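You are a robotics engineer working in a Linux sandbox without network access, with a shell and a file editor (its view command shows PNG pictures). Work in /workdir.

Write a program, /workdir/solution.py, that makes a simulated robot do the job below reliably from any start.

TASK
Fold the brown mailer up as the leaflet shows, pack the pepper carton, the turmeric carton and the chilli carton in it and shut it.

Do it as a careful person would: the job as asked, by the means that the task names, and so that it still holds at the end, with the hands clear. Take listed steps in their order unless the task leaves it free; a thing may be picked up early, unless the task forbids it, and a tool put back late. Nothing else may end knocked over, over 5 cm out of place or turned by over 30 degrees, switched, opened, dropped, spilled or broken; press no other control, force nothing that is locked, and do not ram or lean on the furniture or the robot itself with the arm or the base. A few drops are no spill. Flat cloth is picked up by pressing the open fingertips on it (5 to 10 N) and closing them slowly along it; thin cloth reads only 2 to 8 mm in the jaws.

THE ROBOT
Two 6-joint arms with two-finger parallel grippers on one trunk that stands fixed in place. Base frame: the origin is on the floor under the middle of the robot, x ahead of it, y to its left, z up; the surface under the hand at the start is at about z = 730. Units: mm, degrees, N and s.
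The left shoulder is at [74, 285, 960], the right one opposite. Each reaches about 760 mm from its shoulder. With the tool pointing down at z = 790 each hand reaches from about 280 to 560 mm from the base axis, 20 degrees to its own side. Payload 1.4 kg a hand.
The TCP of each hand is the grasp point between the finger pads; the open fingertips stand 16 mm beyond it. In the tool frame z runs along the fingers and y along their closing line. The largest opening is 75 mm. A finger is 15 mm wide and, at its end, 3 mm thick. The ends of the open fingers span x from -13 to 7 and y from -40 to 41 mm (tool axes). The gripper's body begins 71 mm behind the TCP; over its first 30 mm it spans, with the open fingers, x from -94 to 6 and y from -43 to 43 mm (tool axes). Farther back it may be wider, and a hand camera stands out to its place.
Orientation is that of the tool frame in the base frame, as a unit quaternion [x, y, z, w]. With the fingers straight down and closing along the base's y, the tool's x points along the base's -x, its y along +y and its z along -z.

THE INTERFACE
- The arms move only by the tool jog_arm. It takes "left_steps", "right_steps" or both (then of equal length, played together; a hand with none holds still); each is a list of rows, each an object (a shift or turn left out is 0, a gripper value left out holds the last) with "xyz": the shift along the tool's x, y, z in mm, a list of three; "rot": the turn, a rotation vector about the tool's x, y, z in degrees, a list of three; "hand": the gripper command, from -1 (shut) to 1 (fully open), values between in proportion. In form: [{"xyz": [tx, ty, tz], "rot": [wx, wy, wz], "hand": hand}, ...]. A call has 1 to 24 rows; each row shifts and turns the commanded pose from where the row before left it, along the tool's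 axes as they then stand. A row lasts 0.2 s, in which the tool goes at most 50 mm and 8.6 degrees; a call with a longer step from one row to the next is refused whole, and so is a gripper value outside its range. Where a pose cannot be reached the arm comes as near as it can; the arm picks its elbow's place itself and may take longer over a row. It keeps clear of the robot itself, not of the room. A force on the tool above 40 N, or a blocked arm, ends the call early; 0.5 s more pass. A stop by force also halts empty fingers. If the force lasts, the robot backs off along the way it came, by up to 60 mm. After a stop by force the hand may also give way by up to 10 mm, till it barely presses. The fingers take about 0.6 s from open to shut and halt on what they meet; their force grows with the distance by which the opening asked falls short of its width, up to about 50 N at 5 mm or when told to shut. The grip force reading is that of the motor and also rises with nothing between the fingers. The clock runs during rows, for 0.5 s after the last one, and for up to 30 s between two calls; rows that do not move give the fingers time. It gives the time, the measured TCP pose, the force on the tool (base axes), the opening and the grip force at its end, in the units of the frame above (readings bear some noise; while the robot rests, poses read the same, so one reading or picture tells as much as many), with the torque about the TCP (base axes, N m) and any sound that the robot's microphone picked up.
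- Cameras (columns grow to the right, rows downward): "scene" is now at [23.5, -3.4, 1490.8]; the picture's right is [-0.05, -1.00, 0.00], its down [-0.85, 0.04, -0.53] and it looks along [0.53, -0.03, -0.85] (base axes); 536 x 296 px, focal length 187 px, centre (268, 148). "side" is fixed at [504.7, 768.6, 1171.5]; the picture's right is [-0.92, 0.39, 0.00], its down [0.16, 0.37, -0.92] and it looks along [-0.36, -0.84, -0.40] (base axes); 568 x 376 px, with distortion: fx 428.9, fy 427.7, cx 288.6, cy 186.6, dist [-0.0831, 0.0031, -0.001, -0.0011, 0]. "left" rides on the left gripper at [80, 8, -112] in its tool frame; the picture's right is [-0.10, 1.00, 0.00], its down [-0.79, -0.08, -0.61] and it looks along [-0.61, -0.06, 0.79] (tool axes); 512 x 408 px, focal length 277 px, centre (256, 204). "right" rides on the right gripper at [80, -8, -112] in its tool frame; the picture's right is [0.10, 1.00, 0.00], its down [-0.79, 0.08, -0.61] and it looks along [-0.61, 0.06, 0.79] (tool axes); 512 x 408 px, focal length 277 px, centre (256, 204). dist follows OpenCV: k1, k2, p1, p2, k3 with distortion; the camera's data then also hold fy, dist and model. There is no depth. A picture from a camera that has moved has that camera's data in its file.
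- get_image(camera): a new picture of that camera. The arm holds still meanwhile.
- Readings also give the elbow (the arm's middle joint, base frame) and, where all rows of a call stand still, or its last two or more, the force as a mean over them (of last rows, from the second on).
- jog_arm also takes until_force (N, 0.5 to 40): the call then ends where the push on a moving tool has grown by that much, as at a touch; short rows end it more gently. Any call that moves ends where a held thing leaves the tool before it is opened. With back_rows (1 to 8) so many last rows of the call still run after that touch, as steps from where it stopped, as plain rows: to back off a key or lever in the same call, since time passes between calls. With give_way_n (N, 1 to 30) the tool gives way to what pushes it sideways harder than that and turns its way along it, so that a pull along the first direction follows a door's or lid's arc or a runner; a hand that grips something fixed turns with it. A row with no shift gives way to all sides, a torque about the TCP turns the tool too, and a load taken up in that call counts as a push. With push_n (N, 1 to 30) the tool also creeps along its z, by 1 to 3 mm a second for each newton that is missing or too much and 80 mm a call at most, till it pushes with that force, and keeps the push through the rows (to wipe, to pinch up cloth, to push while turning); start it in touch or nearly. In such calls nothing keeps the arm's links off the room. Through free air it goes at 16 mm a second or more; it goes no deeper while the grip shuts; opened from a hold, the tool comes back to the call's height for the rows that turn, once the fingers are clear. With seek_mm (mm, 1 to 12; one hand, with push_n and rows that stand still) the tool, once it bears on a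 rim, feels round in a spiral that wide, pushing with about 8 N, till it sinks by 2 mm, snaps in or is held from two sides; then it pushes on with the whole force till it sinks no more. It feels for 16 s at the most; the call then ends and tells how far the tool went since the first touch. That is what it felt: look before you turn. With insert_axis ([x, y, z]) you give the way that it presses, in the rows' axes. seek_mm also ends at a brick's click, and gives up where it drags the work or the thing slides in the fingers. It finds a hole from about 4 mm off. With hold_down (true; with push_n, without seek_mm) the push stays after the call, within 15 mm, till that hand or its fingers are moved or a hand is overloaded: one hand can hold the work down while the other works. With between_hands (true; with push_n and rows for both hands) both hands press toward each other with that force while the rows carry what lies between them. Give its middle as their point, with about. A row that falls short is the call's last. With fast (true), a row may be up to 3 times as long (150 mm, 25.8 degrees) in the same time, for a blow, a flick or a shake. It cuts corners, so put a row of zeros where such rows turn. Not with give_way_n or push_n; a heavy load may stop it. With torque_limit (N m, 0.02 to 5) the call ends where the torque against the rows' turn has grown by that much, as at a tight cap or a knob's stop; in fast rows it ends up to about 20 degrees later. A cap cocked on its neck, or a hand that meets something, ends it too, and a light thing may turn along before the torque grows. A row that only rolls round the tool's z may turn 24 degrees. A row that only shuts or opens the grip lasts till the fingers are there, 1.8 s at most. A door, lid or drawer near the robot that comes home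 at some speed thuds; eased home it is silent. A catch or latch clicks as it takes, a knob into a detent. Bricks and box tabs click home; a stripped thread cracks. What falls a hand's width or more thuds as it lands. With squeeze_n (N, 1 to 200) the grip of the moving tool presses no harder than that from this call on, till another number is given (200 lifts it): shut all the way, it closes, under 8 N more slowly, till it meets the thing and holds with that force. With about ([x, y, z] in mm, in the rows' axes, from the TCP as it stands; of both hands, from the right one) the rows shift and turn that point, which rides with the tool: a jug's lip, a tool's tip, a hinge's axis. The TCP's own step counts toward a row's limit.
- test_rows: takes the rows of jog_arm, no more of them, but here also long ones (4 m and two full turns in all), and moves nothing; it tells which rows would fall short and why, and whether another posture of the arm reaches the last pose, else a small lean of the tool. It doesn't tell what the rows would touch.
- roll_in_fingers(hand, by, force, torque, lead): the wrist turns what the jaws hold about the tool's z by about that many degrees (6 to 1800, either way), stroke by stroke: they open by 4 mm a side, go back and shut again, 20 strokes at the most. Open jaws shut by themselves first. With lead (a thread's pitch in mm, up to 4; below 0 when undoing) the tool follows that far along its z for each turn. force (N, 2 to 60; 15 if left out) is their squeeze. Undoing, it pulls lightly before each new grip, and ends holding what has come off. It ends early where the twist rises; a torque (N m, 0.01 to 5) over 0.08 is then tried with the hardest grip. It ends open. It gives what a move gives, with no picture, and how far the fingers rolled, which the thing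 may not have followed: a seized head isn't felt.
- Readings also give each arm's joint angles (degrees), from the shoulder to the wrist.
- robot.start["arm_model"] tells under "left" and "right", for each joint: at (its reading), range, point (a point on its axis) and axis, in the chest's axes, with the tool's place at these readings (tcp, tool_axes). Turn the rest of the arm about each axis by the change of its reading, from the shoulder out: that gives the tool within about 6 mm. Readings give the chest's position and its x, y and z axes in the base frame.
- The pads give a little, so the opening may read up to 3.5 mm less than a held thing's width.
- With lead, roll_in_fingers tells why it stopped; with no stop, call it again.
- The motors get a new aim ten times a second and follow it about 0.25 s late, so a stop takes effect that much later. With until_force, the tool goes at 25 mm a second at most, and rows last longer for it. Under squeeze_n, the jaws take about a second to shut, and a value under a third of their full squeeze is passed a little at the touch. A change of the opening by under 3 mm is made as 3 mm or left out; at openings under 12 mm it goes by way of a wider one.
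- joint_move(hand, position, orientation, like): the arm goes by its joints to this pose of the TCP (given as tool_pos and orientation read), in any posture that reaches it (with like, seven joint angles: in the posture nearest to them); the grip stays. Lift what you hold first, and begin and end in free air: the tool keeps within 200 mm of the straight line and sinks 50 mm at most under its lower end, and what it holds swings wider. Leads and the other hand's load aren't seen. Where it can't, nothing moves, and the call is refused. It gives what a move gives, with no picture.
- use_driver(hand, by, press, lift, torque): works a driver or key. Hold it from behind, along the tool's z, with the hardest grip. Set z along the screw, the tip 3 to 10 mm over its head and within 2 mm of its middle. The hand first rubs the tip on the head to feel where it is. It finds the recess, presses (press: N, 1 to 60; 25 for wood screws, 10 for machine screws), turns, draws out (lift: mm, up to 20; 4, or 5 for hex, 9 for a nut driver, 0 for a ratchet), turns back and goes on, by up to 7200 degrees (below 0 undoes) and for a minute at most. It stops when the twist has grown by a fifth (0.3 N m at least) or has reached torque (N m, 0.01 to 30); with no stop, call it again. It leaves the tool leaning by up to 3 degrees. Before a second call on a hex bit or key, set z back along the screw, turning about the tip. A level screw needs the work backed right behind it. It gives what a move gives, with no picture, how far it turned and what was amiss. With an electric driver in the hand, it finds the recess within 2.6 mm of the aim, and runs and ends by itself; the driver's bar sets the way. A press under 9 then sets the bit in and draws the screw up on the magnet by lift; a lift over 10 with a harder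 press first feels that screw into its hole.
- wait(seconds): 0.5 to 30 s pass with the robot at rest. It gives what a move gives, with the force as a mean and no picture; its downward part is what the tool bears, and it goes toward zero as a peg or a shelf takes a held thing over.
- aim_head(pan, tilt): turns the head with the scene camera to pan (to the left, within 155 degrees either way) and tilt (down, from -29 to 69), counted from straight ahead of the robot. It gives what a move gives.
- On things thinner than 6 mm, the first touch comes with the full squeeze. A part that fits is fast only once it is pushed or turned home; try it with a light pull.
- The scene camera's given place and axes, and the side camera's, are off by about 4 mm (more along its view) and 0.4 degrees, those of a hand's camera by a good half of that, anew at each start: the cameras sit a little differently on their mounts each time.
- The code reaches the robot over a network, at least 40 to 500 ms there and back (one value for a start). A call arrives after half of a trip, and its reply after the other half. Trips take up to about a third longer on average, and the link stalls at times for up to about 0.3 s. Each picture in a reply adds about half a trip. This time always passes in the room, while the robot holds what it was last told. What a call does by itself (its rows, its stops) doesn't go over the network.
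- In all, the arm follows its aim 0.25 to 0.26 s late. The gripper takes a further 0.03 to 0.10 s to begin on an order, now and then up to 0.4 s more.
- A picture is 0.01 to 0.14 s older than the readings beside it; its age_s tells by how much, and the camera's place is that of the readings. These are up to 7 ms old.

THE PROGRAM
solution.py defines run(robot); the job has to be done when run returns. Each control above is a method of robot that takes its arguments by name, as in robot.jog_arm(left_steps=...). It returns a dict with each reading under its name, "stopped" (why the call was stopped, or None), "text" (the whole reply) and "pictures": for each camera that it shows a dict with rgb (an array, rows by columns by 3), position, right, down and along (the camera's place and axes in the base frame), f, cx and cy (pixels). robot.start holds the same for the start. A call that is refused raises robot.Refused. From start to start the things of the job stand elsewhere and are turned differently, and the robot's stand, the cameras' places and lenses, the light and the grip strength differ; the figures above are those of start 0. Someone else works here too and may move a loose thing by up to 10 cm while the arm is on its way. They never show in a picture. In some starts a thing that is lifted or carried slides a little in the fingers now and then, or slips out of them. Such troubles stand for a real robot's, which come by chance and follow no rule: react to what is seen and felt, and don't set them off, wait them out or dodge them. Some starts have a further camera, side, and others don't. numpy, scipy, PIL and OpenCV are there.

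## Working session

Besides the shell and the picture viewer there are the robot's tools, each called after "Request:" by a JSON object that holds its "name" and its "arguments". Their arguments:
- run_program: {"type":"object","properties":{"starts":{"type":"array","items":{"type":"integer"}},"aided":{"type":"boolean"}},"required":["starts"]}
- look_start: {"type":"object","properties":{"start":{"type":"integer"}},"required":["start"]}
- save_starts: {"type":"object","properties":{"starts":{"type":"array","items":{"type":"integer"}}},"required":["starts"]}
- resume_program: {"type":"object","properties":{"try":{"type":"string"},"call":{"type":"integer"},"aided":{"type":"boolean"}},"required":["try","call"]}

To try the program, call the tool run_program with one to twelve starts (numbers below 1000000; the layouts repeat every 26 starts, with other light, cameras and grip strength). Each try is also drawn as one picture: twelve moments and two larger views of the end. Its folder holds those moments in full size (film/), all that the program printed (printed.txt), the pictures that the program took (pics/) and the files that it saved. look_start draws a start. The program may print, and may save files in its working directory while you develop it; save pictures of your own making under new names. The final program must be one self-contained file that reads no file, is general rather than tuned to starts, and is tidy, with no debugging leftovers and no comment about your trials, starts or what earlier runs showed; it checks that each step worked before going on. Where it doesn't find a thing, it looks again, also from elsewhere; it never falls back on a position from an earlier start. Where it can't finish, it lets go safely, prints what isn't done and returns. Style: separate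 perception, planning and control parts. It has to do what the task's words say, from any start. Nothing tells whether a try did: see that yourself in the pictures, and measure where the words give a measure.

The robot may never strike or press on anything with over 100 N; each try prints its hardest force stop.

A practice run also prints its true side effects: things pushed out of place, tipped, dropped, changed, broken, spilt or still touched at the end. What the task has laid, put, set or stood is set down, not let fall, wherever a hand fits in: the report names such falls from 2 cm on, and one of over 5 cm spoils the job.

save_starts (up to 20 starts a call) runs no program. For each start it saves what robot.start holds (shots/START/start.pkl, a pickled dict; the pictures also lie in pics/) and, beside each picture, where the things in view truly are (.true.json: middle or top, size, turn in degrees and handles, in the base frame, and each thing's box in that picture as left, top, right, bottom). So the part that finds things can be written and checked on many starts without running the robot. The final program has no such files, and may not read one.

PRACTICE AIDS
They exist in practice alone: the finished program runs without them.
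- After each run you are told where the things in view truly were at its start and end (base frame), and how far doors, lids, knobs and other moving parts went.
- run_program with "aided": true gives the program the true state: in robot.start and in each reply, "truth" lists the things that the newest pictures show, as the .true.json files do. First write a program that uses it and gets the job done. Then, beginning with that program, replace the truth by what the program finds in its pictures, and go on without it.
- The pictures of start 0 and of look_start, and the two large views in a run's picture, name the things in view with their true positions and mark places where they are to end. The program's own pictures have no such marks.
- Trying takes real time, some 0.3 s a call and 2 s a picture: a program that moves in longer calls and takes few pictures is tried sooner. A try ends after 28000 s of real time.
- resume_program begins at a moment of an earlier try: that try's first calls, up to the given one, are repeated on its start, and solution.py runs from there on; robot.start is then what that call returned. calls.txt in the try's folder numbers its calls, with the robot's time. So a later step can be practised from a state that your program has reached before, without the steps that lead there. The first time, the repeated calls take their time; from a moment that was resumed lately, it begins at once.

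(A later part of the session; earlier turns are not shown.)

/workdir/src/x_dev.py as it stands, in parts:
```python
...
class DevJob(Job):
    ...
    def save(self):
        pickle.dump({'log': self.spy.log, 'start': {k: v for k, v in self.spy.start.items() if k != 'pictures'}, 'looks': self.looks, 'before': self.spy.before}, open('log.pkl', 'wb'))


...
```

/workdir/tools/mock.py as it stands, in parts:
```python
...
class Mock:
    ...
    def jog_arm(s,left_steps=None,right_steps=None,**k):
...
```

```bash
cd /workdir && grep -c "" /dev/null; for f in runs/05[3-9]*/trace.txt runs/06[01]*/trace.txt; do awk -v f=$f '/== packing the turmeric/{p=1} /== packing the chilli/{p=0} p&&/\/pack /{l=l" ; "$0} END{if(l) print f, l}' $f; done | sed -e 's/M[0-9,-]*//g' -e 's/action2\/pack//g' -e 's/runs.//; s/.trace.txt//' -e 's/#[0-9]* [0-9]*s//g' | cut -c1-260 | tail -50
```

```text
0
053_start57  ;    |r [267 202  75] F[-0  0 -2] w38 ;    |r [0 2 8] F[ 3 -2  1] w38 ;    |r [1 2 7] F[ 1 -1 -0] w45
053_start58  ;    |r [321 255  73] F[-1 -4 -1] w38 ;    |r [-3  3  6] F[ 1 -1  1] w38 ;    |r [-2  2  5] F[-2  2 -0] w45
053_start59  ;    |r [302 140  74] F[-0  1 -2] w36 ;    |r [-4  2  7] F[ 1 -1  1] w36 ;    |r [-1  2  6] F[-2  1 -1] w45
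053_start60  ;    |r [189 104  76] F[-0  1 -2] w36 ;    |r [-3  4  9] F[ 4 -2  1] w36 ;    |r [-1  4  7] F[-2  1  0] w45
053_start62  ;    |r [248 237  72] F[-0 -3 -1] w38 ;    |r [-3  3  7] F[ 3 -2  0] w38 ;    |r [-1  3  6] F[-1  1 -1] w45
053_start65  ;    |r [250 224  70] F[ 0 -4 -2] w38 ;    |r [-4  5  7] F[ 3 -1 -1] w38 ;    |r [-2  4  6] F[-2  2 -1] w45
053_start66  ;    |r [218 241  72] F[ 1 -3 -2] w38 ;    |r [-3  3  5] F[ 2 -2  0] w38 ;    |r [-0  2  4] F[-1  0 -0] w45
053_start70  ;    |r [265 138  71] F[ 0  0 -2] w36 ;    |r [-2  3  4] F[ 3 -2 -0] w36 ;    |r [-2  3  4] F[-2  1  2] w45
053_start72  ;    |r [196 108  76] F[ 0  1 -1] w38 ;    |r [-2  5  8] F[ 4 -3  1] w38 ;    back=89 |r [-2  4  8] F[ 0 -0  1] w45
053_start74  ;    |r [293 193  74] F[-0 -2 -1] w38 ;    |r [-3  4  8] F[ 3 -2  1] w38 ;    |r [-2  4  8] F[-1  1  0] w45
053_start76  ;    |r [278 161  75] F[ 0 -0 -2] w36 ;    |r [-4  5  9] F[ 1 -0  2] w36 ;    |r [0 4 7] F[-2  2 -1] w45
054_start103  ;    |r [272 158  72] F[-0  4 -3] w38 ;    |r [9 3 5] F[ 1 -2  1] w38 ;    |r [10  3  5] F[-1  1 -1] w45 ;    |r [22  5  9] F[-2  2 -2] w0
054_start79  ;    |r [286 165  72] F[-0  1 -2] w38 ;    |r [11  3  6] F[ 1 -2  0] w38 ;    |r [12  3  5] F[-1  0  1] w45 ;    |r [25  6 11] F[-3  2 -2] w0
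054_start81  ;    |r [341 157  73] F[ 0 -1 -1] w38 ;    |r [10  3  8] F[0 0 1] w38 ;    |r [11  3  6] F[-0 -0  0] w45 ;    |r [24  6 10] F[-4  3 -2] w0
054_start87  ;    |r [316 218  74] F[-0 -0 -2] w38 ;    |r [11  3  8] F[ 1 -0  1] w38 ;    |r [12  3  7] F[-1  0  0] w45 ;    |r [24  5 12] F[-3  3 -2] w0
054_start89  ;    |r [248 139  73] F[ 1  1 -1] w37 ;    |r [10  1  7] F[ 0 -1  2] w37 ;    |r [12  2  6] F[-0 -0 -1] w45 ;    |r [24  5 12] F[-2  1 -1] w0
054_start90  ;    |r [282 164  74] F[-0 -0 -2] w38 ;    |r [10  2  6] F[0 1 1] w38 ;    back=89 |r [11  2  5] F[-2  1 -1] w45 ;    |r [23  5 11] F[-3  1 -1] w0
054_start93  ;    |r [266 211  74] F[-1 -3 -1] w36 ;    |r [9 4 8] F[ 1 -0  2] w36 ;    back=89 |r [11  4  7] F[-1  0  1] w45 ;    |r [24  6 12] F[-2  3 -1] w0
054_start94  ;    |r [305 205  74] F[-0  1 -2] w38 ;    |r [12  2  8] F[-0  1  0] w38 ;    |r [14  0  6] F[-1  2 -1] w45 ;    |r [24  4 11] F[-1  1 -2] w0
054_start95  ;    |r [178 229  72] F[-2  5 -1] w38 ;    |r [8 1 7] F[1 0 1] w38 ;    |r [9 2 6] F[-0  1  0] w45 ;    |r [21  6 10] F[-4  1 -2] w0
054_start99  ;    |r [246 274  76] F[-1  9 -0] w38 ;    |r [9 4 6] F[ 2 -1  1] w38 ;    |r [9 3 5] F[-1  1 -1] w45 ;    back=89 |r [22  7 11] F[-3  3 -2] w0
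055_start106  ;    |r [192 136  75] F[ 1  0 -2] w38 ;    |r [11 -0  8] F[-1 -0  1] w38 ;    |r [12 -0  6] F[-2  1 -1] w45 ;    |r [25  3 11] F[-3  2 -1] w0
055_start110  ;    |r [329 257  72] F[ 1  3 -1] w38 ;    |r [12  1  7] F[ 1 -0  1] w38 ;    |r [13  1  6] F[-1  0  0] w45 ;    |r [26  5 11] F[-3  2 -2] w0
055_start113  ;    |r [330 219  73] F[-0 -0 -2] w38 ;    |r [9 2 7] F[1 0 1] w38 ;    |r [11  3  6] F[-2  1 -0] w45 ;    |r [24  5 11] F[-3  2 -1] w0
055_start116  ;    |r [267 169  74] F[-0 -1 -2] w38 ;    |r [11  2  8] F[-0 -0  0] w38 ;    |r [12  2  6] F[-1  1 -1] w45 ;    back=89 |r [25  6 10] F[-3  2 -2] w0
055_start118  ;    |r [229 228  73] F[-0  0 -2] w38 ;    |r [11  3  6] F[-1  1  2] w38 ;    |r [13  1  4] F[-2  1 -1] w45 ;    |r [24  4 10] F[-0  1 -1] w0
055_start122  ;    |r [248 148  75] F[ 1  6 -1] w36 ;    |r [12  4  8] F[ 2 -3  1] w36 ;    |r [11  4  8] F[-1  0  0] w45 ;    |r [23  9 12] F[-3  2 -2] w0
055_start124  ;    |r [211 124  76] F[-1  3 -1] w37 ;    |r [10  4 10] F[-0  1  2] w37 ;    |r [12  2  8] F[-3  2 -1] w46 ;    back=89 |r [24  5 13] F[-2  2 -1] w0
055_start126  ;    |r [284 190  74] F[-1 -4 -0] w38 ;    |r [10  1  8] F[-0 -1  0] w38 ;    |r [10  2  6] F[-1  1  0] w45 ;    |r [24  5 11] F[-3  2 -1] w0
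055_start75  ;    |r [194 249  74] F[-2  4  0] w36 ;    |r [9 0 6] F[ 2 -1  1] w36 ;    |r [10  1  6] F[-2  1 -0] w44 ;    back=89 |r [24  5 11] F[-3  1 -2] w0
056_start108  ;    |r [335 207  72] F[-0 -1 -2] w38 ;    |r [10  2  7] F[ 2 -2  0] w38 ;    |r [10  3  6] F[ 1 -0 -0] w45 ;    |r [22  6 12] F[-0 -1 -1] w0
056_start118  ;    |r [214 238  72] F[-0  1 -2] w38 ;    |r [10  2  7] F[-0  0  1] w38 ;    |r [11  2  5] F[-1  0  1] w45 ;    |r [23  6 10] F[-2  2 -2] w0
056_start131  ;    |r [281 173  75] F[-0 -1 -1] w38 ;    |r [10  4  6] F[ 1 -1  2] w38 ;    |r [10  3  5] F[-2  1 -1] w45 ;    |r [22  6 11] F[-3  2 -2] w0
056_start133  ;    |r [330 174  71] F[-0 -1 -2] w37 ;    |r [10  5  7] F[ 3 -4  7] w37 ;    |r [13  3  4] F[ 1 -1  1] w45 ;    |r [26  5  8] F[-2  1 -3] w0
056_start134  ;    |r [240 154  71] F[ 1  0 -3] w38 ;    |r [9 4 7] F[1 0 2] w38 ;    |r [9 5 6] F[ 1 -1  0] w45 ;    |r [22  7 11] F[-3  3 -2] w0
056_start137  ;    |r [300 132  75] F[-0 -1 -2] w36 ;    |r [11  2  6] F[-0 -1  2] w36 ;    |r [12  1  6] F[-1  1 -1] w45 ;    |r [25  5 11] F[-2  2 -2] w0
056_start141  ;    |r [255 132  73] F[ 1  1 -2] w38 ;    |r [7 2 7] F[ 2 -0  1] w38 ;    |r [10  3  6] F[-2  1 -0] w45 ;    |r [22  6 11] F[-3  2 -2] w0
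056_start143  ;    |r [239 219  74] F[ 0 -1 -1] w38 ;    |r [9 2 9] F[ 1 -1  4] w38 ;    |r [9 1 8] F[-2  1 -0] w45 ;    |r [22  5 13] F[-2  1 -1] w0
056_start154  ;    |r [272 164  75] F[ 1 -1 -2] w36 ;    |r [10  4  9] F[-0 -1  2] w36 ;    |r [11  3  7] F[-1  0  0] w45 ;    |r [25  6 11] F[-2  3 -2] w0
057_start159  ;    |r [340 160  72] F[ 0 -1 -2] w38 ;    |r [10  3  7] F[ 1 -1  2] w38 ;    |r [12  3  5] F[-1  1 -0] w45 ;    back=89 |r [24  7 10] F[-2  1 -1] w0
057_start161  ;    |r [265 194  73] F[-1  1 -1] w38 ;    |r [13  0  6] F[ 2 -2  1] w38 ;    |r [13  1  6] F[0 0 0] w45 ;    |r [26  5  9] F[-4  3 -2] w0
057_start164  ;    |r [201 107  74] F[-1  1 -2] w36 ;    |r [10  2  9] F[ 0 -1  1] w36 ;    |r [11  2  8] F[-1  1  0] w46 ;    |r [23  5 13] F[-3  2 -1] w0
057_start166  ;    |r [227 228  75] F[-1 -0 -2] w38 ;    |r [8 3 8] F[-0 -0  1] w38 ;    |r [9 2 7] F[-1  1  0] w45 ;    back=89 |r [20  6 12] F[-2  2 -0] w0
057_start171  ;    |r [268 209  75] F[-1 -5 -0] w36 ;    |r [8 2 8] F[0 1 2] w36 ;    |r [10  0  6] F[-3  2 -1] w44 ;    |r [23  4 12] F[-1  2 -2] w0
057_start172  ;    |r [299 196  73] F[-1 -1 -3] w38 ;    |r [10  1  8] F[ 2 -1  2] w38 ;    |r [11  1  7] F[-1  1 -1] w45 ;    |r [22  5 14] F[-1  0 -2] w0
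057_start173  ;    |r [188 218  70] F[-1  1 -2] w38 ;    |r [10  3  7] F[ 0 -1  4] w38 ;    |r [11  3  5] F[-1  0  1] w45 ;    |r [23  4 10] F[-2  1 -2] w0
057_start175  ;    |r [291 186  75] F[-1 -2 -1] w38 ;    |r [8 2 9] F[0 0 1] w38 ;    |r [9 3 8] F[-1  0  1] w45 ;    |r [21  6 12] F[-1  1 -1] w0
057_start177  ;    back=89 |r [262 269  74] F[ 0  8 -2] w38 ;    |r [10  4  7] F[ 1 -1  2] w38 ;    |r [11  4  6] F[ 1 -1  1] w45 ;    |r [24  6 11] F[-2  2 -1] w0
057_start179  ;    |r [222 239  71] F[-1  3 -1] w36 ;    |r [8 3 6] F[0 0 2] w36 ;    |r [10  3  4] F[-2  1 -1] w46 ;    |r [22  5 10] F[-2  2 -2] w0
061_start208  ;    |r [276  -5  76] F[ 1 -1 -3] w38 ;    |r [8 3 7] F[-0 -0  1] w38 ;    |r [9 1 6] F[ 0  0 -0] w45 ;    |r [22  5 11] F[-4  1 -1] w0
```

```bash
cd /workdir && cat /tmp/t.py | head -40; for f in runs/05[5-9]*/trace.txt runs/06[01]*/trace.txt; do echo $f $(grep -A4 "shut_lid" $f | tail -4 | sed -e 's/M[0-9,-]*//g' -e 's/#[0-9]* [0-9]*s//g' -e 's/action2.//' | cut -c1-120 | tr '\n' ';'); done | grep shut_lid | cut -c1-400 | tail -34
```

```text
import pickle,glob,sys,re,numpy as np
for d in sorted(glob.glob('/workdir/runs/'+sys.argv[1])):
    try: L=pickle.load(open(d+'/log.pkl','rb'))
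    except: continue
    T=open(d+'/trace.txt').read().split('\n'); out=[]; last={}
    A={}
    for c,e in enumerate(L['log'],1+L['before']):
        for t in e['reply'].get('truth') or []:
            if 'now' in t: last[t['name'][13:]]=t['now']
        A[c]=dict(last),e['reply']
    n=0
    for l in T:
        m=re.match(r'#(\d+) \d+s (\S+)',l)
        if m and m[2] in('shut_lid/fold_tuck',):
            a,r=A[int(m[1])]; out.append(f"{r['left_gripper_width']:.0f}:{a['tuck flap']:.0f}({r['left_grasp_force']:.1f})")
        if m and m[2]=='action2/shut_lid':
            a,r=A[int(m[1])]; out.append(f"[L{a['lid']:.0f} T{a['tuck flap']:.0f}]"); n+=1
            if n==2:
                a,r=A[min(int(m[1])+5,max(A))]; out.append(f"=> L{a['lid']:.1f} T{a['tuck flap']:.1f} F{a['front wall']:.1f}"); break
    if out: print(d[14:].replace('start',''),' '.join(out))
```

```bash
cd /workdir && cat > solution.py <<'E'
def show(robot, tag):
    for cam in ('right', 'left', 'scene'):
        r = robot.get_image(camera=cam)
        for t in r.get('truth') or []:
            if 'turmeric' in t['name'] or 'pepper' in t['name'] or t['name'] == 'brown mailer':
                print(tag, cam, {k: t[k] for k in ('name', 'centre', 'yaw', 'tilt') if k in t})
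    print(tag, r['right_tool_pos'], r['right_gripper_width'], r['right_contact_force'])

def run(robot):
    print(robot.start['right_tool_pos'], robot.start['right_gripper_width'], robot.start['right_contact_force'], robot.start['right_grasp_force'])
    show(robot, 'opened')
    robot.jog_arm(right_steps=[{'xyz': [0, 0, -26 / 3]}] * 3)
    show(robot, 'backed')
    robot.jog_arm(right_steps=[{'xyz': [0, 0, -10]}] * 4)
    show(robot, 'higher')
E
```

```text
(no output)
```

Request:
{"name": "resume_program", "arguments": {"try": "062_start1010", "call": 242, "aided": true}}

```text
start 1010: the program crashed; ended at 488 s after 3 calls; force stops 1, the hardest at 52 N; side effects: parcel is still touched; parcel turmeric is still touched; picture: runs/063_start1010/film.png
truly, at the start (base frame, mm): brown mailer middle [472.0, 5.0, 741.0], turned -45.0 degrees; pepper carton middle [329.0, 289.0, 748.0], turned -161.0 degrees; brown mailer inside top [474.0, 8.0, 742.0], turned -45.0 degrees; turmeric carton middle [609.0, -233.0, 748.0], turned 159.0 degrees; chilli carton middle [763.0, -155.0, 748.0], turned -72.0 degrees; brown mailer left inner wall middle [353.0, 124.0, 741.0], turned to -0.0 degrees (shut 90.0, open 0.0); brown mailer left wall top middle [372.0, 104.0, 741.0], turned to -0.0 degrees (shut 90.0, open 0.0); brown mailer left outer wall middle [392.0, 84.0, 741.0], turned to 0.0 degrees (shut 90.0, open 0.0); brown mailer left front ear middle [349.0, 28.0, 741.0], turned to -0.0 degrees (shut 90.0, open 0.0); brown mailer left back ear middle [448.0, 128.0, 741.0], turned to 0.0 degrees (shut 90.0, open 0.0); brown mailer left lid wing middle [505.0, 175.0, 741.0], turned to 0.0 degrees (shut 90.0, open 0.0); brown mailer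 front wall middle [421.0, -46.0, 741.0], turned to 0.0 degrees (shut 90.0, open 0.0); brown mailer back wall middle [523.0, 56.0, 741.0], turned to -0.0 degrees (shut 90.0, open 0.0); sample parcel work board middle [520.0, 53.0, 735.0], turned -45.0 degrees; brown mailer lid middle [573.0, 106.0, 741.0], turned to -0.0 degrees (shut 90.0, open 0.0); brown mailer right front ear middle [495.0, -117.0, 741.0], turned to -0.0 degrees (shut 90.0, open 0.0)
truly, at the end (base frame, mm): brown mailer middle [402.0, 54.0, 741.0], turned -88.0 degrees; pepper carton middle [409.0, 104.0, 750.0], turned -91.0 degrees; brown mailer inside top [406.0, 54.0, 742.0], turned -88.0 degrees; turmeric carton middle [409.0, 43.0, 750.0], turned 92.0 degrees; chilli carton middle [763.0, -155.0, 748.0], turned -72.0 degrees; brown mailer front wall middle [356.0, 52.0, 767.0], turned to 89.7 degrees (shut 90.0, open 0.0); brown mailer back wall middle [449.0, 56.0, 767.0], turned to 89.4 degrees (shut 90.0, open 0.0); brown mailer right inner wall middle [406.0, -27.0, 768.0], turned to 90.4 degrees (shut 90.0, open 0.0); brown mailer right front ear middle [379.0, -30.0, 765.0], turned to 89.4 degrees (shut 90.0, open 0.0); brown mailer right outer wall middle [406.0, -32.0, 767.0], turned to 89.5 degrees (shut 90.0, open 0.0); brown mailer right wall top middle [406.0, -29.0, 793.0], turned to 88.8 degrees (shut 90.0, open 0.0); brown mailer right back ear middle [432.0, -28.0, 765.0], turned to 89.4 degrees (shut 90.0, open 0.0); brown mailer left inner wall middle [399.0, 135.0, 768.0], turned to 87.7 degrees (shut 90.0, open 0.0); brown mailer left front ear middle [373.0, 137.0, 765.0], turned to 89.4 degrees (shut 90.0, open 0.0); brown mailer lid middle [452.0, 56.0, 838.0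], turned to -3.1 degrees (shut 90.0, open 0.0); brown mailer left outer wall middle [399.0, 140.0, 767.0], turned to 89.5 degrees (shut 90.0, open 0.0)
truly, parts that move: brown mailer left inner wall turns from 90 (shut) to 0 (open) degrees: -0 at the start, -0 to 116.5 on the way, 87.7 at the end; brown mailer left wall top turns from 90 (shut) to 0 (open) degrees: -0 at the start, -0.9 to 103.9 on the way, 91.5 at the end; brown mailer left outer wall turns from 90 (shut) to 0 (open) degrees: 0 at the start, -0.2 to 90.5 on the way, 89.5 at the end; brown mailer left front ear turns from 90 (shut) to 0 (open) degrees: -0 at the start, -5.9 to 172 on the way, 89.4 at the end; brown mailer left back ear turns from 90 (shut) to 0 (open) degrees: 0 at the start, -53.7 to 166.6 on the way, 89.4 at the end; brown mailer left lid wing turns from 90 (shut) to 0 (open) degrees: 0 at the start, -13.2 to 0.1 on the way, -2.6 at the end; brown mailer front wall turns from 90 (shut) to 0 (open) degrees: 0 at the start, 0 to 146.6 on the way, 89.7 at the end; brown mailer back wall turns from 90 (shut) to 0 (open) degrees: -0 at the start, -0 to 159.5 on the way, 89.4 at the end
[388.7, 48.7, 764.6] 45.1 [1.8, 1.2, 0.5] 0.1
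opened right {'name': 'brown mailer', 'centre': [402.0, 54.0, 741.0], 'yaw': -88.0, 'tilt': 0}
opened right {'name': 'pepper carton', 'centre': [409.0, 105.0, 750.0], 'yaw': -91.0, 'tilt': 0}
opened right {'name': 'turmeric carton', 'centre': [409.0, 43.0, 750.0], 'yaw': 92.0, 'tilt': 0}
opened left {'name': 'brown mailer', 'centre': [402.0, 54.0, 741.0], 'yaw': -88.0, 'tilt': 0}
opened left {'name': 'pepper carton', 'centre': [409.0, 105.0, 750.0], 'yaw': -91.0, 'tilt': 0}
opened left {'name': 'turmeric carton', 'centre': [409.0, 43.0, 750.0], 'yaw': 92.0, 'tilt': 0}
opened scene {'name': 'brown mailer', 'centre': [402.0, 54.0, 741.0], 'yaw': -88.0, 'tilt': 0}
opened scene {'name': 'pepper carton', 'centre': [409.0, 104.0, 750.0], 'yaw': -91.0, 'tilt': 0}
opened scene {'name': 'turmeric carton', 'centre': [409.0, 43.0, 750.0], 'yaw': 92.0, 'tilt': 0}
Traceback (most recent call last):
  File "solution.py", line 11, in run
    show(robot, 'opened')
    ~~~~^^^^^^^^^^^^^^^^^
  File "solution.py", line 7, in show
    print(tag, r['right_tool_pos'], r['right_gripper_width'], r['right_contact_force'])
               ~^^^^^^^^^^^^^^^^^^
KeyError: 'right_tool_pos'
```

```bash
cd /workdir && cp old/solution_062.py solution.py; ls -dt runs/* | head -1
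```

```text
runs/063_start1010
```

```bash
cd /workdir && cat > solution.py <<'E'
def show(robot, tag, m):
    for cam in ('right', 'scene'):
        r = robot.get_image(camera=cam)
    for t in r.get('truth') or []:
        if 'turmeric' in t['name'] or t['name'] == 'brown mailer':
            print(tag, {k: t[k] for k in ('name', 'centre', 'yaw', 'tilt') if k in t})
    print(tag, m['right_tool_pos'], m['right_orientation'], m['right_gripper_width'], m['right_contact_force'])

def run(robot):
    show(robot, 'opened', robot.start)
    m = robot.jog_arm(right_steps=[{'xyz': [0, 0, -26 / 3]}] * 3)
    show(robot, 'backed', m)
    m = robot.jog_arm(right_steps=[{'hand': -1}, {}, {}])
    show(robot, 'shut', m)
E
```

```text
(no output)
```

Request:
{"name": "resume_program", "arguments": {"try": "062_start1010", "call": 242, "aided": true}}

```text
start 1010: the program ran to its end; ended at 493 s after 8 calls; force stops 0; side effects: none; picture: runs/064_start1010/film.png
truly, at the start (base frame, mm): brown mailer middle [472.0, 5.0, 741.0], turned -45.0 degrees; pepper carton middle [329.0, 289.0, 748.0], turned -161.0 degrees; brown mailer inside top [474.0, 8.0, 742.0], turned -45.0 degrees; turmeric carton middle [609.0, -233.0, 748.0], turned 159.0 degrees; chilli carton middle [763.0, -155.0, 748.0], turned -72.0 degrees; brown mailer left inner wall middle [353.0, 124.0, 741.0], turned to -0.0 degrees (shut 90.0, open 0.0); brown mailer left wall top middle [372.0, 104.0, 741.0], turned to -0.0 degrees (shut 90.0, open 0.0); brown mailer left outer wall middle [392.0, 84.0, 741.0], turned to 0.0 degrees (shut 90.0, open 0.0); brown mailer left front ear middle [349.0, 28.0, 741.0], turned to -0.0 degrees (shut 90.0, open 0.0); brown mailer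 left back ear middle [448.0, 128.0, 741.0], turned to 0.0 degrees (shut 90.0, open 0.0); brown mailer left lid wing middle [505.0, 175.0, 741.0], turned to 0.0 degrees (shut 90.0, open 0.0); brown mailer front wall middle [421.0, -46.0, 741.0], turned to 0.0 degrees (shut 90.0, open 0.0); brown mailer back wall middle [523.0, 56.0, 741.0], turned to -0.0 degrees (shut 90.0, open 0.0); sample parcel work board middle [520.0, 53.0, 735.0], turned -45.0 degrees; brown mailer lid middle [573.0, 106.0, 741.0], turned to -0.0 degrees (shut 90.0, open 0.0); brown mailer right front ear middle [495.0, -117.0, 741.0], turned to -0.0 degrees (shut 90.0, open 0.0)
truly, at the end (base frame, mm): brown mailer middle [402.0, 54.0, 741.0], turned -88.0 degrees; pepper carton middle [409.0, 104.0, 750.0], turned -91.0 degrees; brown mailer inside top [406.0, 54.0, 742.0], turned -88.0 degrees; turmeric carton middle [408.0, 39.0, 750.0], turned 96.0 degrees; chilli carton middle [763.0, -155.0, 748.0], turned -72.0 degrees; brown mailer front wall middle [356.0, 52.0, 767.0], turned to 89.7 degrees (shut 90.0, open 0.0); brown mailer right front ear middle [379.0, -30.0, 765.0], turned to 89.4 degrees (shut 90.0, open 0.0); brown mailer right inner wall middle [406.0, -27.0, 768.0], turned to 90.4 degrees (shut 90.0, open 0.0); brown mailer right wall top middle [406.0, -29.0, 793.0], turned to 88.8 degrees (shut 90.0, open 0.0); brown mailer right outer wall middle [406.0, -32.0, 767.0], turned to 89.5 degrees (shut 90.0, open 0.0); brown mailer back wall middle [449.0, 56.0, 767.0], turned to 89.4 degrees (shut 90.0, open 0.0); brown mailer lid middle [452.0, 56.0, 838.0], turned to -3.1 degrees (shut 90.0, open 0.0); brown mailer left front ear middle [373.0, 137.0, 765.0], turned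 to 89.4 degrees (shut 90.0, open 0.0); brown mailer left inner wall middle [399.0, 135.0, 768.0], turned to 87.7 degrees (shut 90.0, open 0.0); brown mailer left wall top middle [399.0, 138.0, 793.0], turned to 91.5 degrees (shut 90.0, open 0.0); brown mailer left outer wall middle [399.0, 140.0, 767.0], turned to 89.5 degrees (shut 90.0, open 0.0)
truly, parts that move: brown mailer left inner wall turns from 90 (shut) to 0 (open) degrees: -0 at the start, -0 to 87.7 on the way, 87.7 at the end; brown mailer left wall top turns from 90 (shut) to 0 (open) degrees: -0 at the start, -0 to 91.5 on the way, 91.5 at the end; brown mailer left outer wall turns from 90 (shut) to 0 (open) degrees: 0 at the start, 0 to 89.5 on the way, 89.5 at the end; brown mailer left front ear turns from 90 (shut) to 0 (open) degrees: -0 at the start, -0 to 89.4 on the way, 89.4 at the end; brown mailer left back ear turns from 90 (shut) to 0 (open) degrees: 0 at the start, 0 to 0 on the way, 0 at the end; brown mailer left lid wing turns from 90 (shut) to 0 (open) degrees: 0 at the start, 0 to 0 on the way, 0 at the end; brown mailer front wall turns from 90 (shut) to 0 (open) degrees: 0 at the start, 0 to 89.7 on the way, 89.7 at the end; brown mailer back wall turns from 90 (shut) to 0 (open) degrees: -0 at the start, -0 to 89.4 on the way, 89.4 at the end
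opened {'name': 'brown mailer', 'centre': [402.0, 54.0, 741.0], 'yaw': -88.0, 'tilt': 0}
opened {'name': 'turmeric carton', 'centre': [409.0, 43.0, 750.0], 'yaw': 92.0, 'tilt': 0}
opened [388.7, 48.7, 764.6] [-0.001, 0.96, 0.037, 0.277] 45.1 [1.8, 1.2, 0.5]
backed {'name': 'brown mailer', 'centre': [402.0, 54.0, 741.0], 'yaw': -88.0, 'tilt': 0}
backed {'name': 'turmeric carton', 'centre': [408.0, 39.0, 750.0], 'yaw': 96.0, 'tilt': 0}
backed [374.6, 46.2, 783.5] [-0.007, 0.961, 0.039, 0.275] 45.1 [3.5, 2.7, -3.1]
shut {'name': 'brown mailer', 'centre': [402.0, 54.0, 741.0], 'yaw': -88.0, 'tilt': 0}
shut {'name': 'turmeric carton', 'centre': [408.0, 39.0, 750.0], 'yaw': 96.0, 'tilt': 0}
shut [373.6, 46.1, 783.8] [-0.005, 0.961, 0.037, 0.275] 0.0 [0.2, -0.8, -1.7]
```

```bash
cd /workdir && cp old/solution_062.py solution.py; d=$(ls -dt runs/* | head -1); ls $d/pics; python3 - <<E
from PIL import Image
import glob
fs=[f for f in sorted(glob.glob('$d/pics/*right.png')) if '000_' not in f][-3:]
o=Image.new('RGB',(1536,408))
for i,f in enumerate(fs): o.paste(Image.open(f),(512*i,0))
o.save('v/a.png')
E
```

```text
287_right.json
287_right.png
288_scene.json
288_scene.png
290_right.json
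290_right.png
291_scene.json
291_scene.png
293_right.json
293_right.png
294_scene.json
294_scene.png
```

```bash
cd /workdir && cat > solution.py <<'E'
def show(robot, tag, m):
    r = robot.get_image(camera='right')
    for t in r.get('truth') or []:
        if 'turmeric' in t['name']:
            print(tag, {k: t[k] for k in ('name', 'centre', 'yaw', 'tilt') if k in t})
    print(tag, m['right_tool_pos'], m['right_gripper_width'], m['right_contact_force'])

def run(robot):
    rows = [{'xyz': [0, 0, -26 / 3]}] * 3 + [{'xyz': [-16.6 / 6, -33 / 6, 7.4 / 6], 'hand': 45 * (5 - k) / 6 / 37.5 - 1} for k in range(6)]
    show(robot, 'shut', robot.jog_arm(right_steps=rows))
E
```

```text
(no output)
```

Request:
{"name": "resume_program", "arguments": {"try": "062_start1010", "call": 242, "aided": true}}

```text
start 1010: the program ran to its end; ended at 490 s after 2 calls; force stops 0; side effects: parcel turmeric is still touched; picture: runs/065_start1010/film.png
truly, at the start (base frame, mm): brown mailer middle [472.0, 5.0, 741.0], turned -45.0 degrees; pepper carton middle [329.0, 289.0, 748.0], turned -161.0 degrees; brown mailer inside top [474.0, 8.0, 742.0], turned -45.0 degrees; turmeric carton middle [609.0, -233.0, 748.0], turned 159.0 degrees; chilli carton middle [763.0, -155.0, 748.0], turned -72.0 degrees; brown mailer left inner wall middle [353.0, 124.0, 741.0], turned to -0.0 degrees (shut 90.0, open 0.0); brown mailer left wall top middle [372.0, 104.0, 741.0], turned to -0.0 degrees (shut 90.0, open 0.0); brown mailer left outer wall middle [392.0, 84.0, 741.0], turned to 0.0 degrees (shut 90.0, open 0.0); brown mailer left front ear middle [349.0, 28.0, 741.0], turned to -0.0 degrees (shut 90.0, open 0.0); brown mailer left back ear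 middle [448.0, 128.0, 741.0], turned to 0.0 degrees (shut 90.0, open 0.0); brown mailer left lid wing middle [505.0, 175.0, 741.0], turned to 0.0 degrees (shut 90.0, open 0.0); brown mailer front wall middle [421.0, -46.0, 741.0], turned to 0.0 degrees (shut 90.0, open 0.0); brown mailer back wall middle [523.0, 56.0, 741.0], turned to -0.0 degrees (shut 90.0, open 0.0); sample parcel work board middle [520.0, 53.0, 735.0], turned -45.0 degrees; brown mailer lid middle [573.0, 106.0, 741.0], turned to -0.0 degrees (shut 90.0, open 0.0); brown mailer right front ear middle [495.0, -117.0, 741.0], turned to -0.0 degrees (shut 90.0, open 0.0)
truly, at the end (base frame, mm): brown mailer middle [404.0, 54.0, 741.0], turned -87.0 degrees; pepper carton middle [410.0, 104.0, 750.0], turned -90.0 degrees; brown mailer inside top [408.0, 54.0, 742.0], turned -87.0 degrees; turmeric carton middle [420.0, 6.0, 756.0], turned 96.0 degrees; chilli carton middle [763.0, -155.0, 748.0], turned -72.0 degrees; brown mailer right inner wall middle [409.0, -27.0, 768.0], turned to 90.4 degrees (shut 90.0, open 0.0); brown mailer right front ear middle [382.0, -31.0, 765.0], turned to 89.4 degrees (shut 90.0, open 0.0); brown mailer right wall top middle [409.0, -30.0, 793.0], turned to 88.8 degrees (shut 90.0, open 0.0); brown mailer right outer wall middle [409.0, -32.0, 767.0], turned to 89.5 degrees (shut 90.0, open 0.0); brown mailer front wall middle [358.0, 51.0, 767.0], turned to 89.7 degrees (shut 90.0, open 0.0); brown mailer back wall middle [450.0, 56.0, 767.0], turned to 89.4 degrees (shut 90.0, open 0.0); brown mailer right lid wing middle [455.0, -40.0, 839.0], turned to 12.1 degrees (shut 90.0, open 0.0); brown mailer lid middle [453.0, 56.0, 838.0], turned to -3.1 degrees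 (shut 90.0, open 0.0); brown mailer left inner wall middle [400.0, 134.0, 768.0], turned to 87.7 degrees (shut 90.0, open 0.0); brown mailer left wall top middle [400.0, 137.0, 793.0], turned to 91.5 degrees (shut 90.0, open 0.0); brown mailer left outer wall middle [399.0, 140.0, 767.0], turned to 89.5 degrees (shut 90.0, open 0.0)
truly, parts that move: brown mailer left inner wall turns from 90 (shut) to 0 (open) degrees: -0 at the start, -0 to 87.7 on the way, 87.7 at the end; brown mailer left wall top turns from 90 (shut) to 0 (open) degrees: -0 at the start, -0 to 91.5 on the way, 91.5 at the end; brown mailer left outer wall turns from 90 (shut) to 0 (open) degrees: 0 at the start, 0 to 89.5 on the way, 89.5 at the end; brown mailer left front ear turns from 90 (shut) to 0 (open) degrees: -0 at the start, -0 to 89.4 on the way, 89.4 at the end; brown mailer left back ear turns from 90 (shut) to 0 (open) degrees: 0 at the start, 0 to 0 on the way, 0 at the end; brown mailer left lid wing turns from 90 (shut) to 0 (open) degrees: 0 at the start, 0 to 0 on the way, 0 at the end; brown mailer front wall turns from 90 (shut) to 0 (open) degrees: 0 at the start, 0 to 89.7 on the way, 89.7 at the end; brown mailer back wall turns from 90 (shut) to 0 (open) degrees: -0 at the start, -0 to 89.4 on the way, 89.4 at the end
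shut {'name': 'turmeric carton', 'centre': [420.0, 6.0, 756.0], 'yaw': 96.0, 'tilt': 1}
shut [391.1, 11.8, 784.6] 37.7 [1.3, 1.6, -1.2]
```

```bash
cd /workdir && cp old/solution_062.py solution.py; cat tools/ed.py; sed -n 1,40p tools/mock.py
```

```text
def sub(f,a,b,n=1):
    f='/workdir/src/'+f+'.py'; s=open(f).read(); assert s.count(a)>=1,(f,a); open(f,'w').write(s.replace(a,b) if n==0 else s.replace(a,b,n))
def cut(f,a,b,new=''):
    f='/workdir/src/'+f+'.py'; s=open(f).read(); i=s.index(a); j=s.index(b,i+1) if b else len(s); open(f,'w').write(s[:i]+new+s[j:])
# kinematic mock: plays solution.py (dev build) with perfect perception, reports clearances after each move
import sys,os,copy,pickle,json,glob,time,traceback
sys.path.insert(0,'/workdir/tools')
import numpy as np, geo
from dev import tile
G={'__name__':'sol'}; exec(compile(open('/workdir/solution.py').read(),'solution.py','exec'),G); globals().update({k:v for k,v in G.items() if not k.startswith('__')})
NAMES=[f'f{i}' for i in range(6) for s in 'ab']+['body','motor','cam','rod','j5','l4','j4','fore','x']
BOARDS={1:(449,53),2:(520,-18),4:(520,-18),11:(484,-14),15:(414,18),19:(449,-18)}
LEVEL=int(os.environ.get('ALL',0))
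class Mock:
    class Refused(Exception): pass
    def __init__(s,n=1):
        s.start=pickle.load(open(f'/workdir/shots/{n}/start.pkl','rb')); s.num=n
        T={}
        for f in glob.glob(f'/workdir/shots/{n}/pics/*.true.json'):
            for t in json.load(open(f))['things']: T[t['name']]=t
        s.things=T
        s.T={h:pose(Rot.from_quat(s.start[h+'_orientation']).as_matrix(),s.start[h+'_tool_pos']) for h in ('left','right')}
        s.w={h:75 for h in s.T}; s.t=0; s.n=0; s.worst={}; s.ims=[]; s.tags=[]
    def attach(s,job):
        s.job=job; w=job.world; tr=job.eyes.tracker; P=lambda t,z: level(*t['centre'][:2],t['yaw'],z)
        def blank(scene):
            b=s.things.get('sample parcel work board'); w.board=P(b,740) if b else level(*BOARDS[s.num],-45,740)
            if w.mailer is None:
                w.mailer=P(s.things['brown mailer'],741)
                for c in ('pepper','turmeric','chilli'): w.cartons[c]=P(s.things[c+' carton'],748.5)
            return True
        def update(pictures,far=False,or_else=None):
            s.t+=1
            for p in pictures:
                if p.arm: tr.fits[p.arm.side]+=1
            return True
        def picture(side=None):
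            s.t+=.5; return type('P',(),{'arm':job.arms.get(side)})
        job.eyes.find_blank=job.eyes.find_mailer=blank; tr.update=update; job.eyes.picture=picture
        def fc(p,names=('pepper','turmeric','chilli'),doubt=0):
            if doubt:
                for k,n in enumerate(names):
                    if n not in w.cartons: w.packed[n]=pose(p=[job.stager.SLOTS[k][1],6,9])
            return {n:1 for n in names if n in w.cartons or n in w.packed}
```

```bash
cd /workdir && python3 /tmp/t.py '05[5-7]*'; python3 /tmp/t.py '06[01]*'; for f in runs/057*/trace.txt; do grep "action2/shut_lid" $f | tail -1 | cut -c1-140; done
```

```text
055_106 44:114(0.7) 34:115(0.6) 30:117(2.1) 30:116(2.7) [L70 T108] [L90 T90] => L89.5 T90.0 F89.0
055_110 44:119(0.6) 34:117(0.5) 31:119(0.4) 26:126(2.0) 26:125(2.4) [L71 T118] [L88 T91] => L88.4 T91.1 F89.0
055_113 44:110(0.8) 34:111(1.1) 31:116(0.4) 24:126(2.7) 24:125(2.9) [L71 T113] [L87 T93] => L86.9 T92.6 F89.1
055_116 44:122(0.7) 34:117(1.0) 29:124(1.1) 26:131(2.1) 26:130(2.9) [L72 T124] [L90 T90] => L89.8 T89.7 F89.0
055_118 44:117(0.7) 34:118(0.3) 31:120(0.7) 26:127(1.4) 22:136(1.7) 18:143(2.4) 18:143(2.8) [L66 T142] 43:135(0.0) 34:135(0.0) 30:133(0.0) 26:129(0.0) 22:127(0.0) 18:124(0.1) 18:120(0.1)
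055_122 44:116(0.8) 34:115(0.4) 30:118(2.1) 30:115(1.5) [L69 T104] [L89 T91] => L88.9 T90.6 F89.0
055_124 44:122(0.5) 34:120(0.4) 30:122(1.8) 26:128(0.4) 21:137(3.0) 21:136(3.1) [L73 T133] [L89 T90] => L88.5 T91.0 F89.1
055_126 44:119(0.8) 34:116(0.4) 30:122(1.3) 26:130(1.7) 22:137(1.9) 22:136(3.0) [L74 T132] [L91 T89] => L91.0 T88.6 F89.0
055_75 44:112(1.3) 34:118(0.5) 30:118(1.3) 24:128(1.9) 25:127(2.4) [L69 T120] [L88 T92] => L88.1 T91.5 F89.0
056_108 44:113(0.4) 34:114(0.5) 30:119(1.6) 24:128(1.2) 21:136(1.8) 17:143(3.2) 17:143(3.8) [L69 T142] [L87 T93] => L86.4 T93.0 F89.1
056_118 44:124(1.0) 34:122(0.7) 30:120(0.2) 26:125(1.1) 22:134(1.4) 18:143(1.3) 18:142(3.0) [L71 T139] [L88 T92] => L87.6 T91.9 F89.0
056_131 44:115(0.2) 34:118(0.6) 31:120(1.3) 26:128(1.1) 20:138(1.3) 18:143(1.3) 18:142(3.1) [L72 T137] [L89 T90] => L88.3 T91.2 F89.1
056_133 44:122(0.5) 34:123(0.8) 30:133(0.5) 26:137(1.5) 23:142(1.5) 17:153(2.1) 17:153(2.2) [L74 T152] [L91 T94] => L61.1 T105.1 F89.3
056_134 44:127(0.6) 34:123(0.4) 30:125(0.7) 25:133(1.4) 22:140(1.5) 18:147(2.2) 18:147(2.2) [L68 T145] [L90 T90] => L88.8 T90.7 F89.1
056_137 44:123(0.7) 34:122(1.0) 30:120(0.1) 26:125(0.8) 20:136(2.4) 20:136(3.1) [L74 T131] [L89 T91] => L88.4 T91.2 F89.0
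056_141 44:114(0.6) 34:116(0.6) 31:119(1.0) 25:128(2.5) 25:128(2.2) [L72 T121] [L88 T91] => L88.5 T91.1 F89.0
056_143 44:116(0.4) 34:117(0.1) 30:120(2.0) 30:119(2.3) [L68 T112] [L89 T91] => L88.9 T90.7 F89.0
056_154 44:121(0.7) 34:118(0.1) 30:122(0.9) 25:132(1.8) 21:139(1.9) 21:139(3.0) [L72 T136] [L90 T90] => L89.1 T90.5 F89.0
057_159 44:114(0.8) 34:115(0.5) 30:119(1.5) 26:126(1.5) 26:125(1.9) [L73 T114] [L89 T91] => L88.9 T90.7 F89.0
057_161 44:125(0.8) 34:123(1.2) 30:128(0.5) 26:132(1.3) 26:131(2.2) [L70 T126] [L91 T88] => L91.1 T88.5 F89.0
057_164 44:119(0.6) 34:118(0.8) 30:122(1.4) 26:129(2.0) 26:128(3.0) [L71 T122] [L89 T91] => L88.8 T90.8 F89.0
057_166 44:127(0.9) 34:125(0.5) 30:126(0.8) 25:136(1.0) 25:135(2.4) [L71 T132] [L91 T88] => L91.1 T88.4 F89.0
057_171 44:124(0.5) 34:123(0.6) 30:122(0.4) 26:129(0.9) 26:128(0.8) [L69 T126] [L91 T88] => L91.2 T88.4 F89.0
057_172 44:128(0.8) 34:123(0.3) 30:124(0.6) 27:129(0.6) 24:133(2.1) [L72 T127] [L91 T88] => L91.2 T88.4 F89.0
057_173 44:119(0.5) 34:119(0.8) 30:122(1.4) 26:130(1.0) 26:126(2.1) [L70 T120] [L89 T90] => L89.3 T90.3 F89.0
057_175 44:116(0.2) 34:117(0.4) 29:125(1.6) 24:133(2.5) 24:132(2.6) [L72 T127] [L90 T90] => L89.5 T90.1 F89.0
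057_177 44:118(0.1) 34:117(0.3) 31:122(0.3) 24:132(2.3) 24:132(2.2) [L70 T122] [L90 T90] => L89.8 T89.7 F89.0
057_179 44:121(1.2) 34:118(0.2) 31:120(0.2) 26:127(1.9) 26:126(2.5) [L72 T119] [L90 T90] => L89.7 T89.9 F89.0
061_208 44:123(0.5) 34:124(0.5) 30:125(0.5) 24:133(1.6) 24:132(2.5) [L71 T128] [L88 T91] => L87.7 T91.8 F89.1
#307 556s action2/shut_lid M395,3,-93 lid=89 tuck=91 |l [ 16 -54  55] F[ 1 -2  2] w50
#331 699s action2/shut_lid M396,45,-91 lid=91 tuck=88 wingR=103 |l [ 13 -52  53] F[ 0 -2  3] w50
#314 568s action2/shut_lid M401,49,-92 lid=89 wingR=103 tuck=91 |l [ 15 -50  55] F[ 1 -2  2] w50
#334 680s action2/shut_lid M378,-27,-93 wingR=103 tuck=88 lid=91 |l [ 12 -49  53] F[ 2 -2  4] w50
#320 602s action2/shut_lid M377,-22,-93 lid=91 wingR=103 tuck=88 |l [ 14 -49  53] F[ 1 -2  2] w50
#291 621s action2/shut_lid M388,4,-93 lid=91 wingR=103 tuck=88 |l [ 12 -49  52] F[ 1 -2  2] w50
#338 715s action2/shut_lid M381,-25,-93 lid=89 tuck=90 wingR=103 |l [ 13 -50  55] F[ 1 -2  3] w50
#303 581s action2/shut_lid M378,-22,-94 lid=90 wingR=103 tuck=90 |l [ 11 -52  54] F[ 1 -2  2] w50
#321 597s action2/shut_lid M381,-24,-93 lid=90 wingR=103 tuck=90 |l [ 13 -52  54] F[ 1 -2  2] w50
#328 701s action2/shut_lid M399,4,-94 lid=90 wingR=103 tuck=90 |l [ 12 -51  53] F[ 1 -2  3] w50
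```

```bash
cd /workdir && python3 - <<'E'
from PIL import Image
import glob
o=Image.new('RGB',(1536,816))
for i,r in enumerate(('1012','1011','1009')):
    fs=sorted(glob.glob(f'runs/062_start{r}/pics/*.png'))[-2:]
    for j,f in enumerate(fs): o.paste(Image.open(f),(512*i,408*j))
o.save('v/a.png')
E
```

```text
(no output)
```

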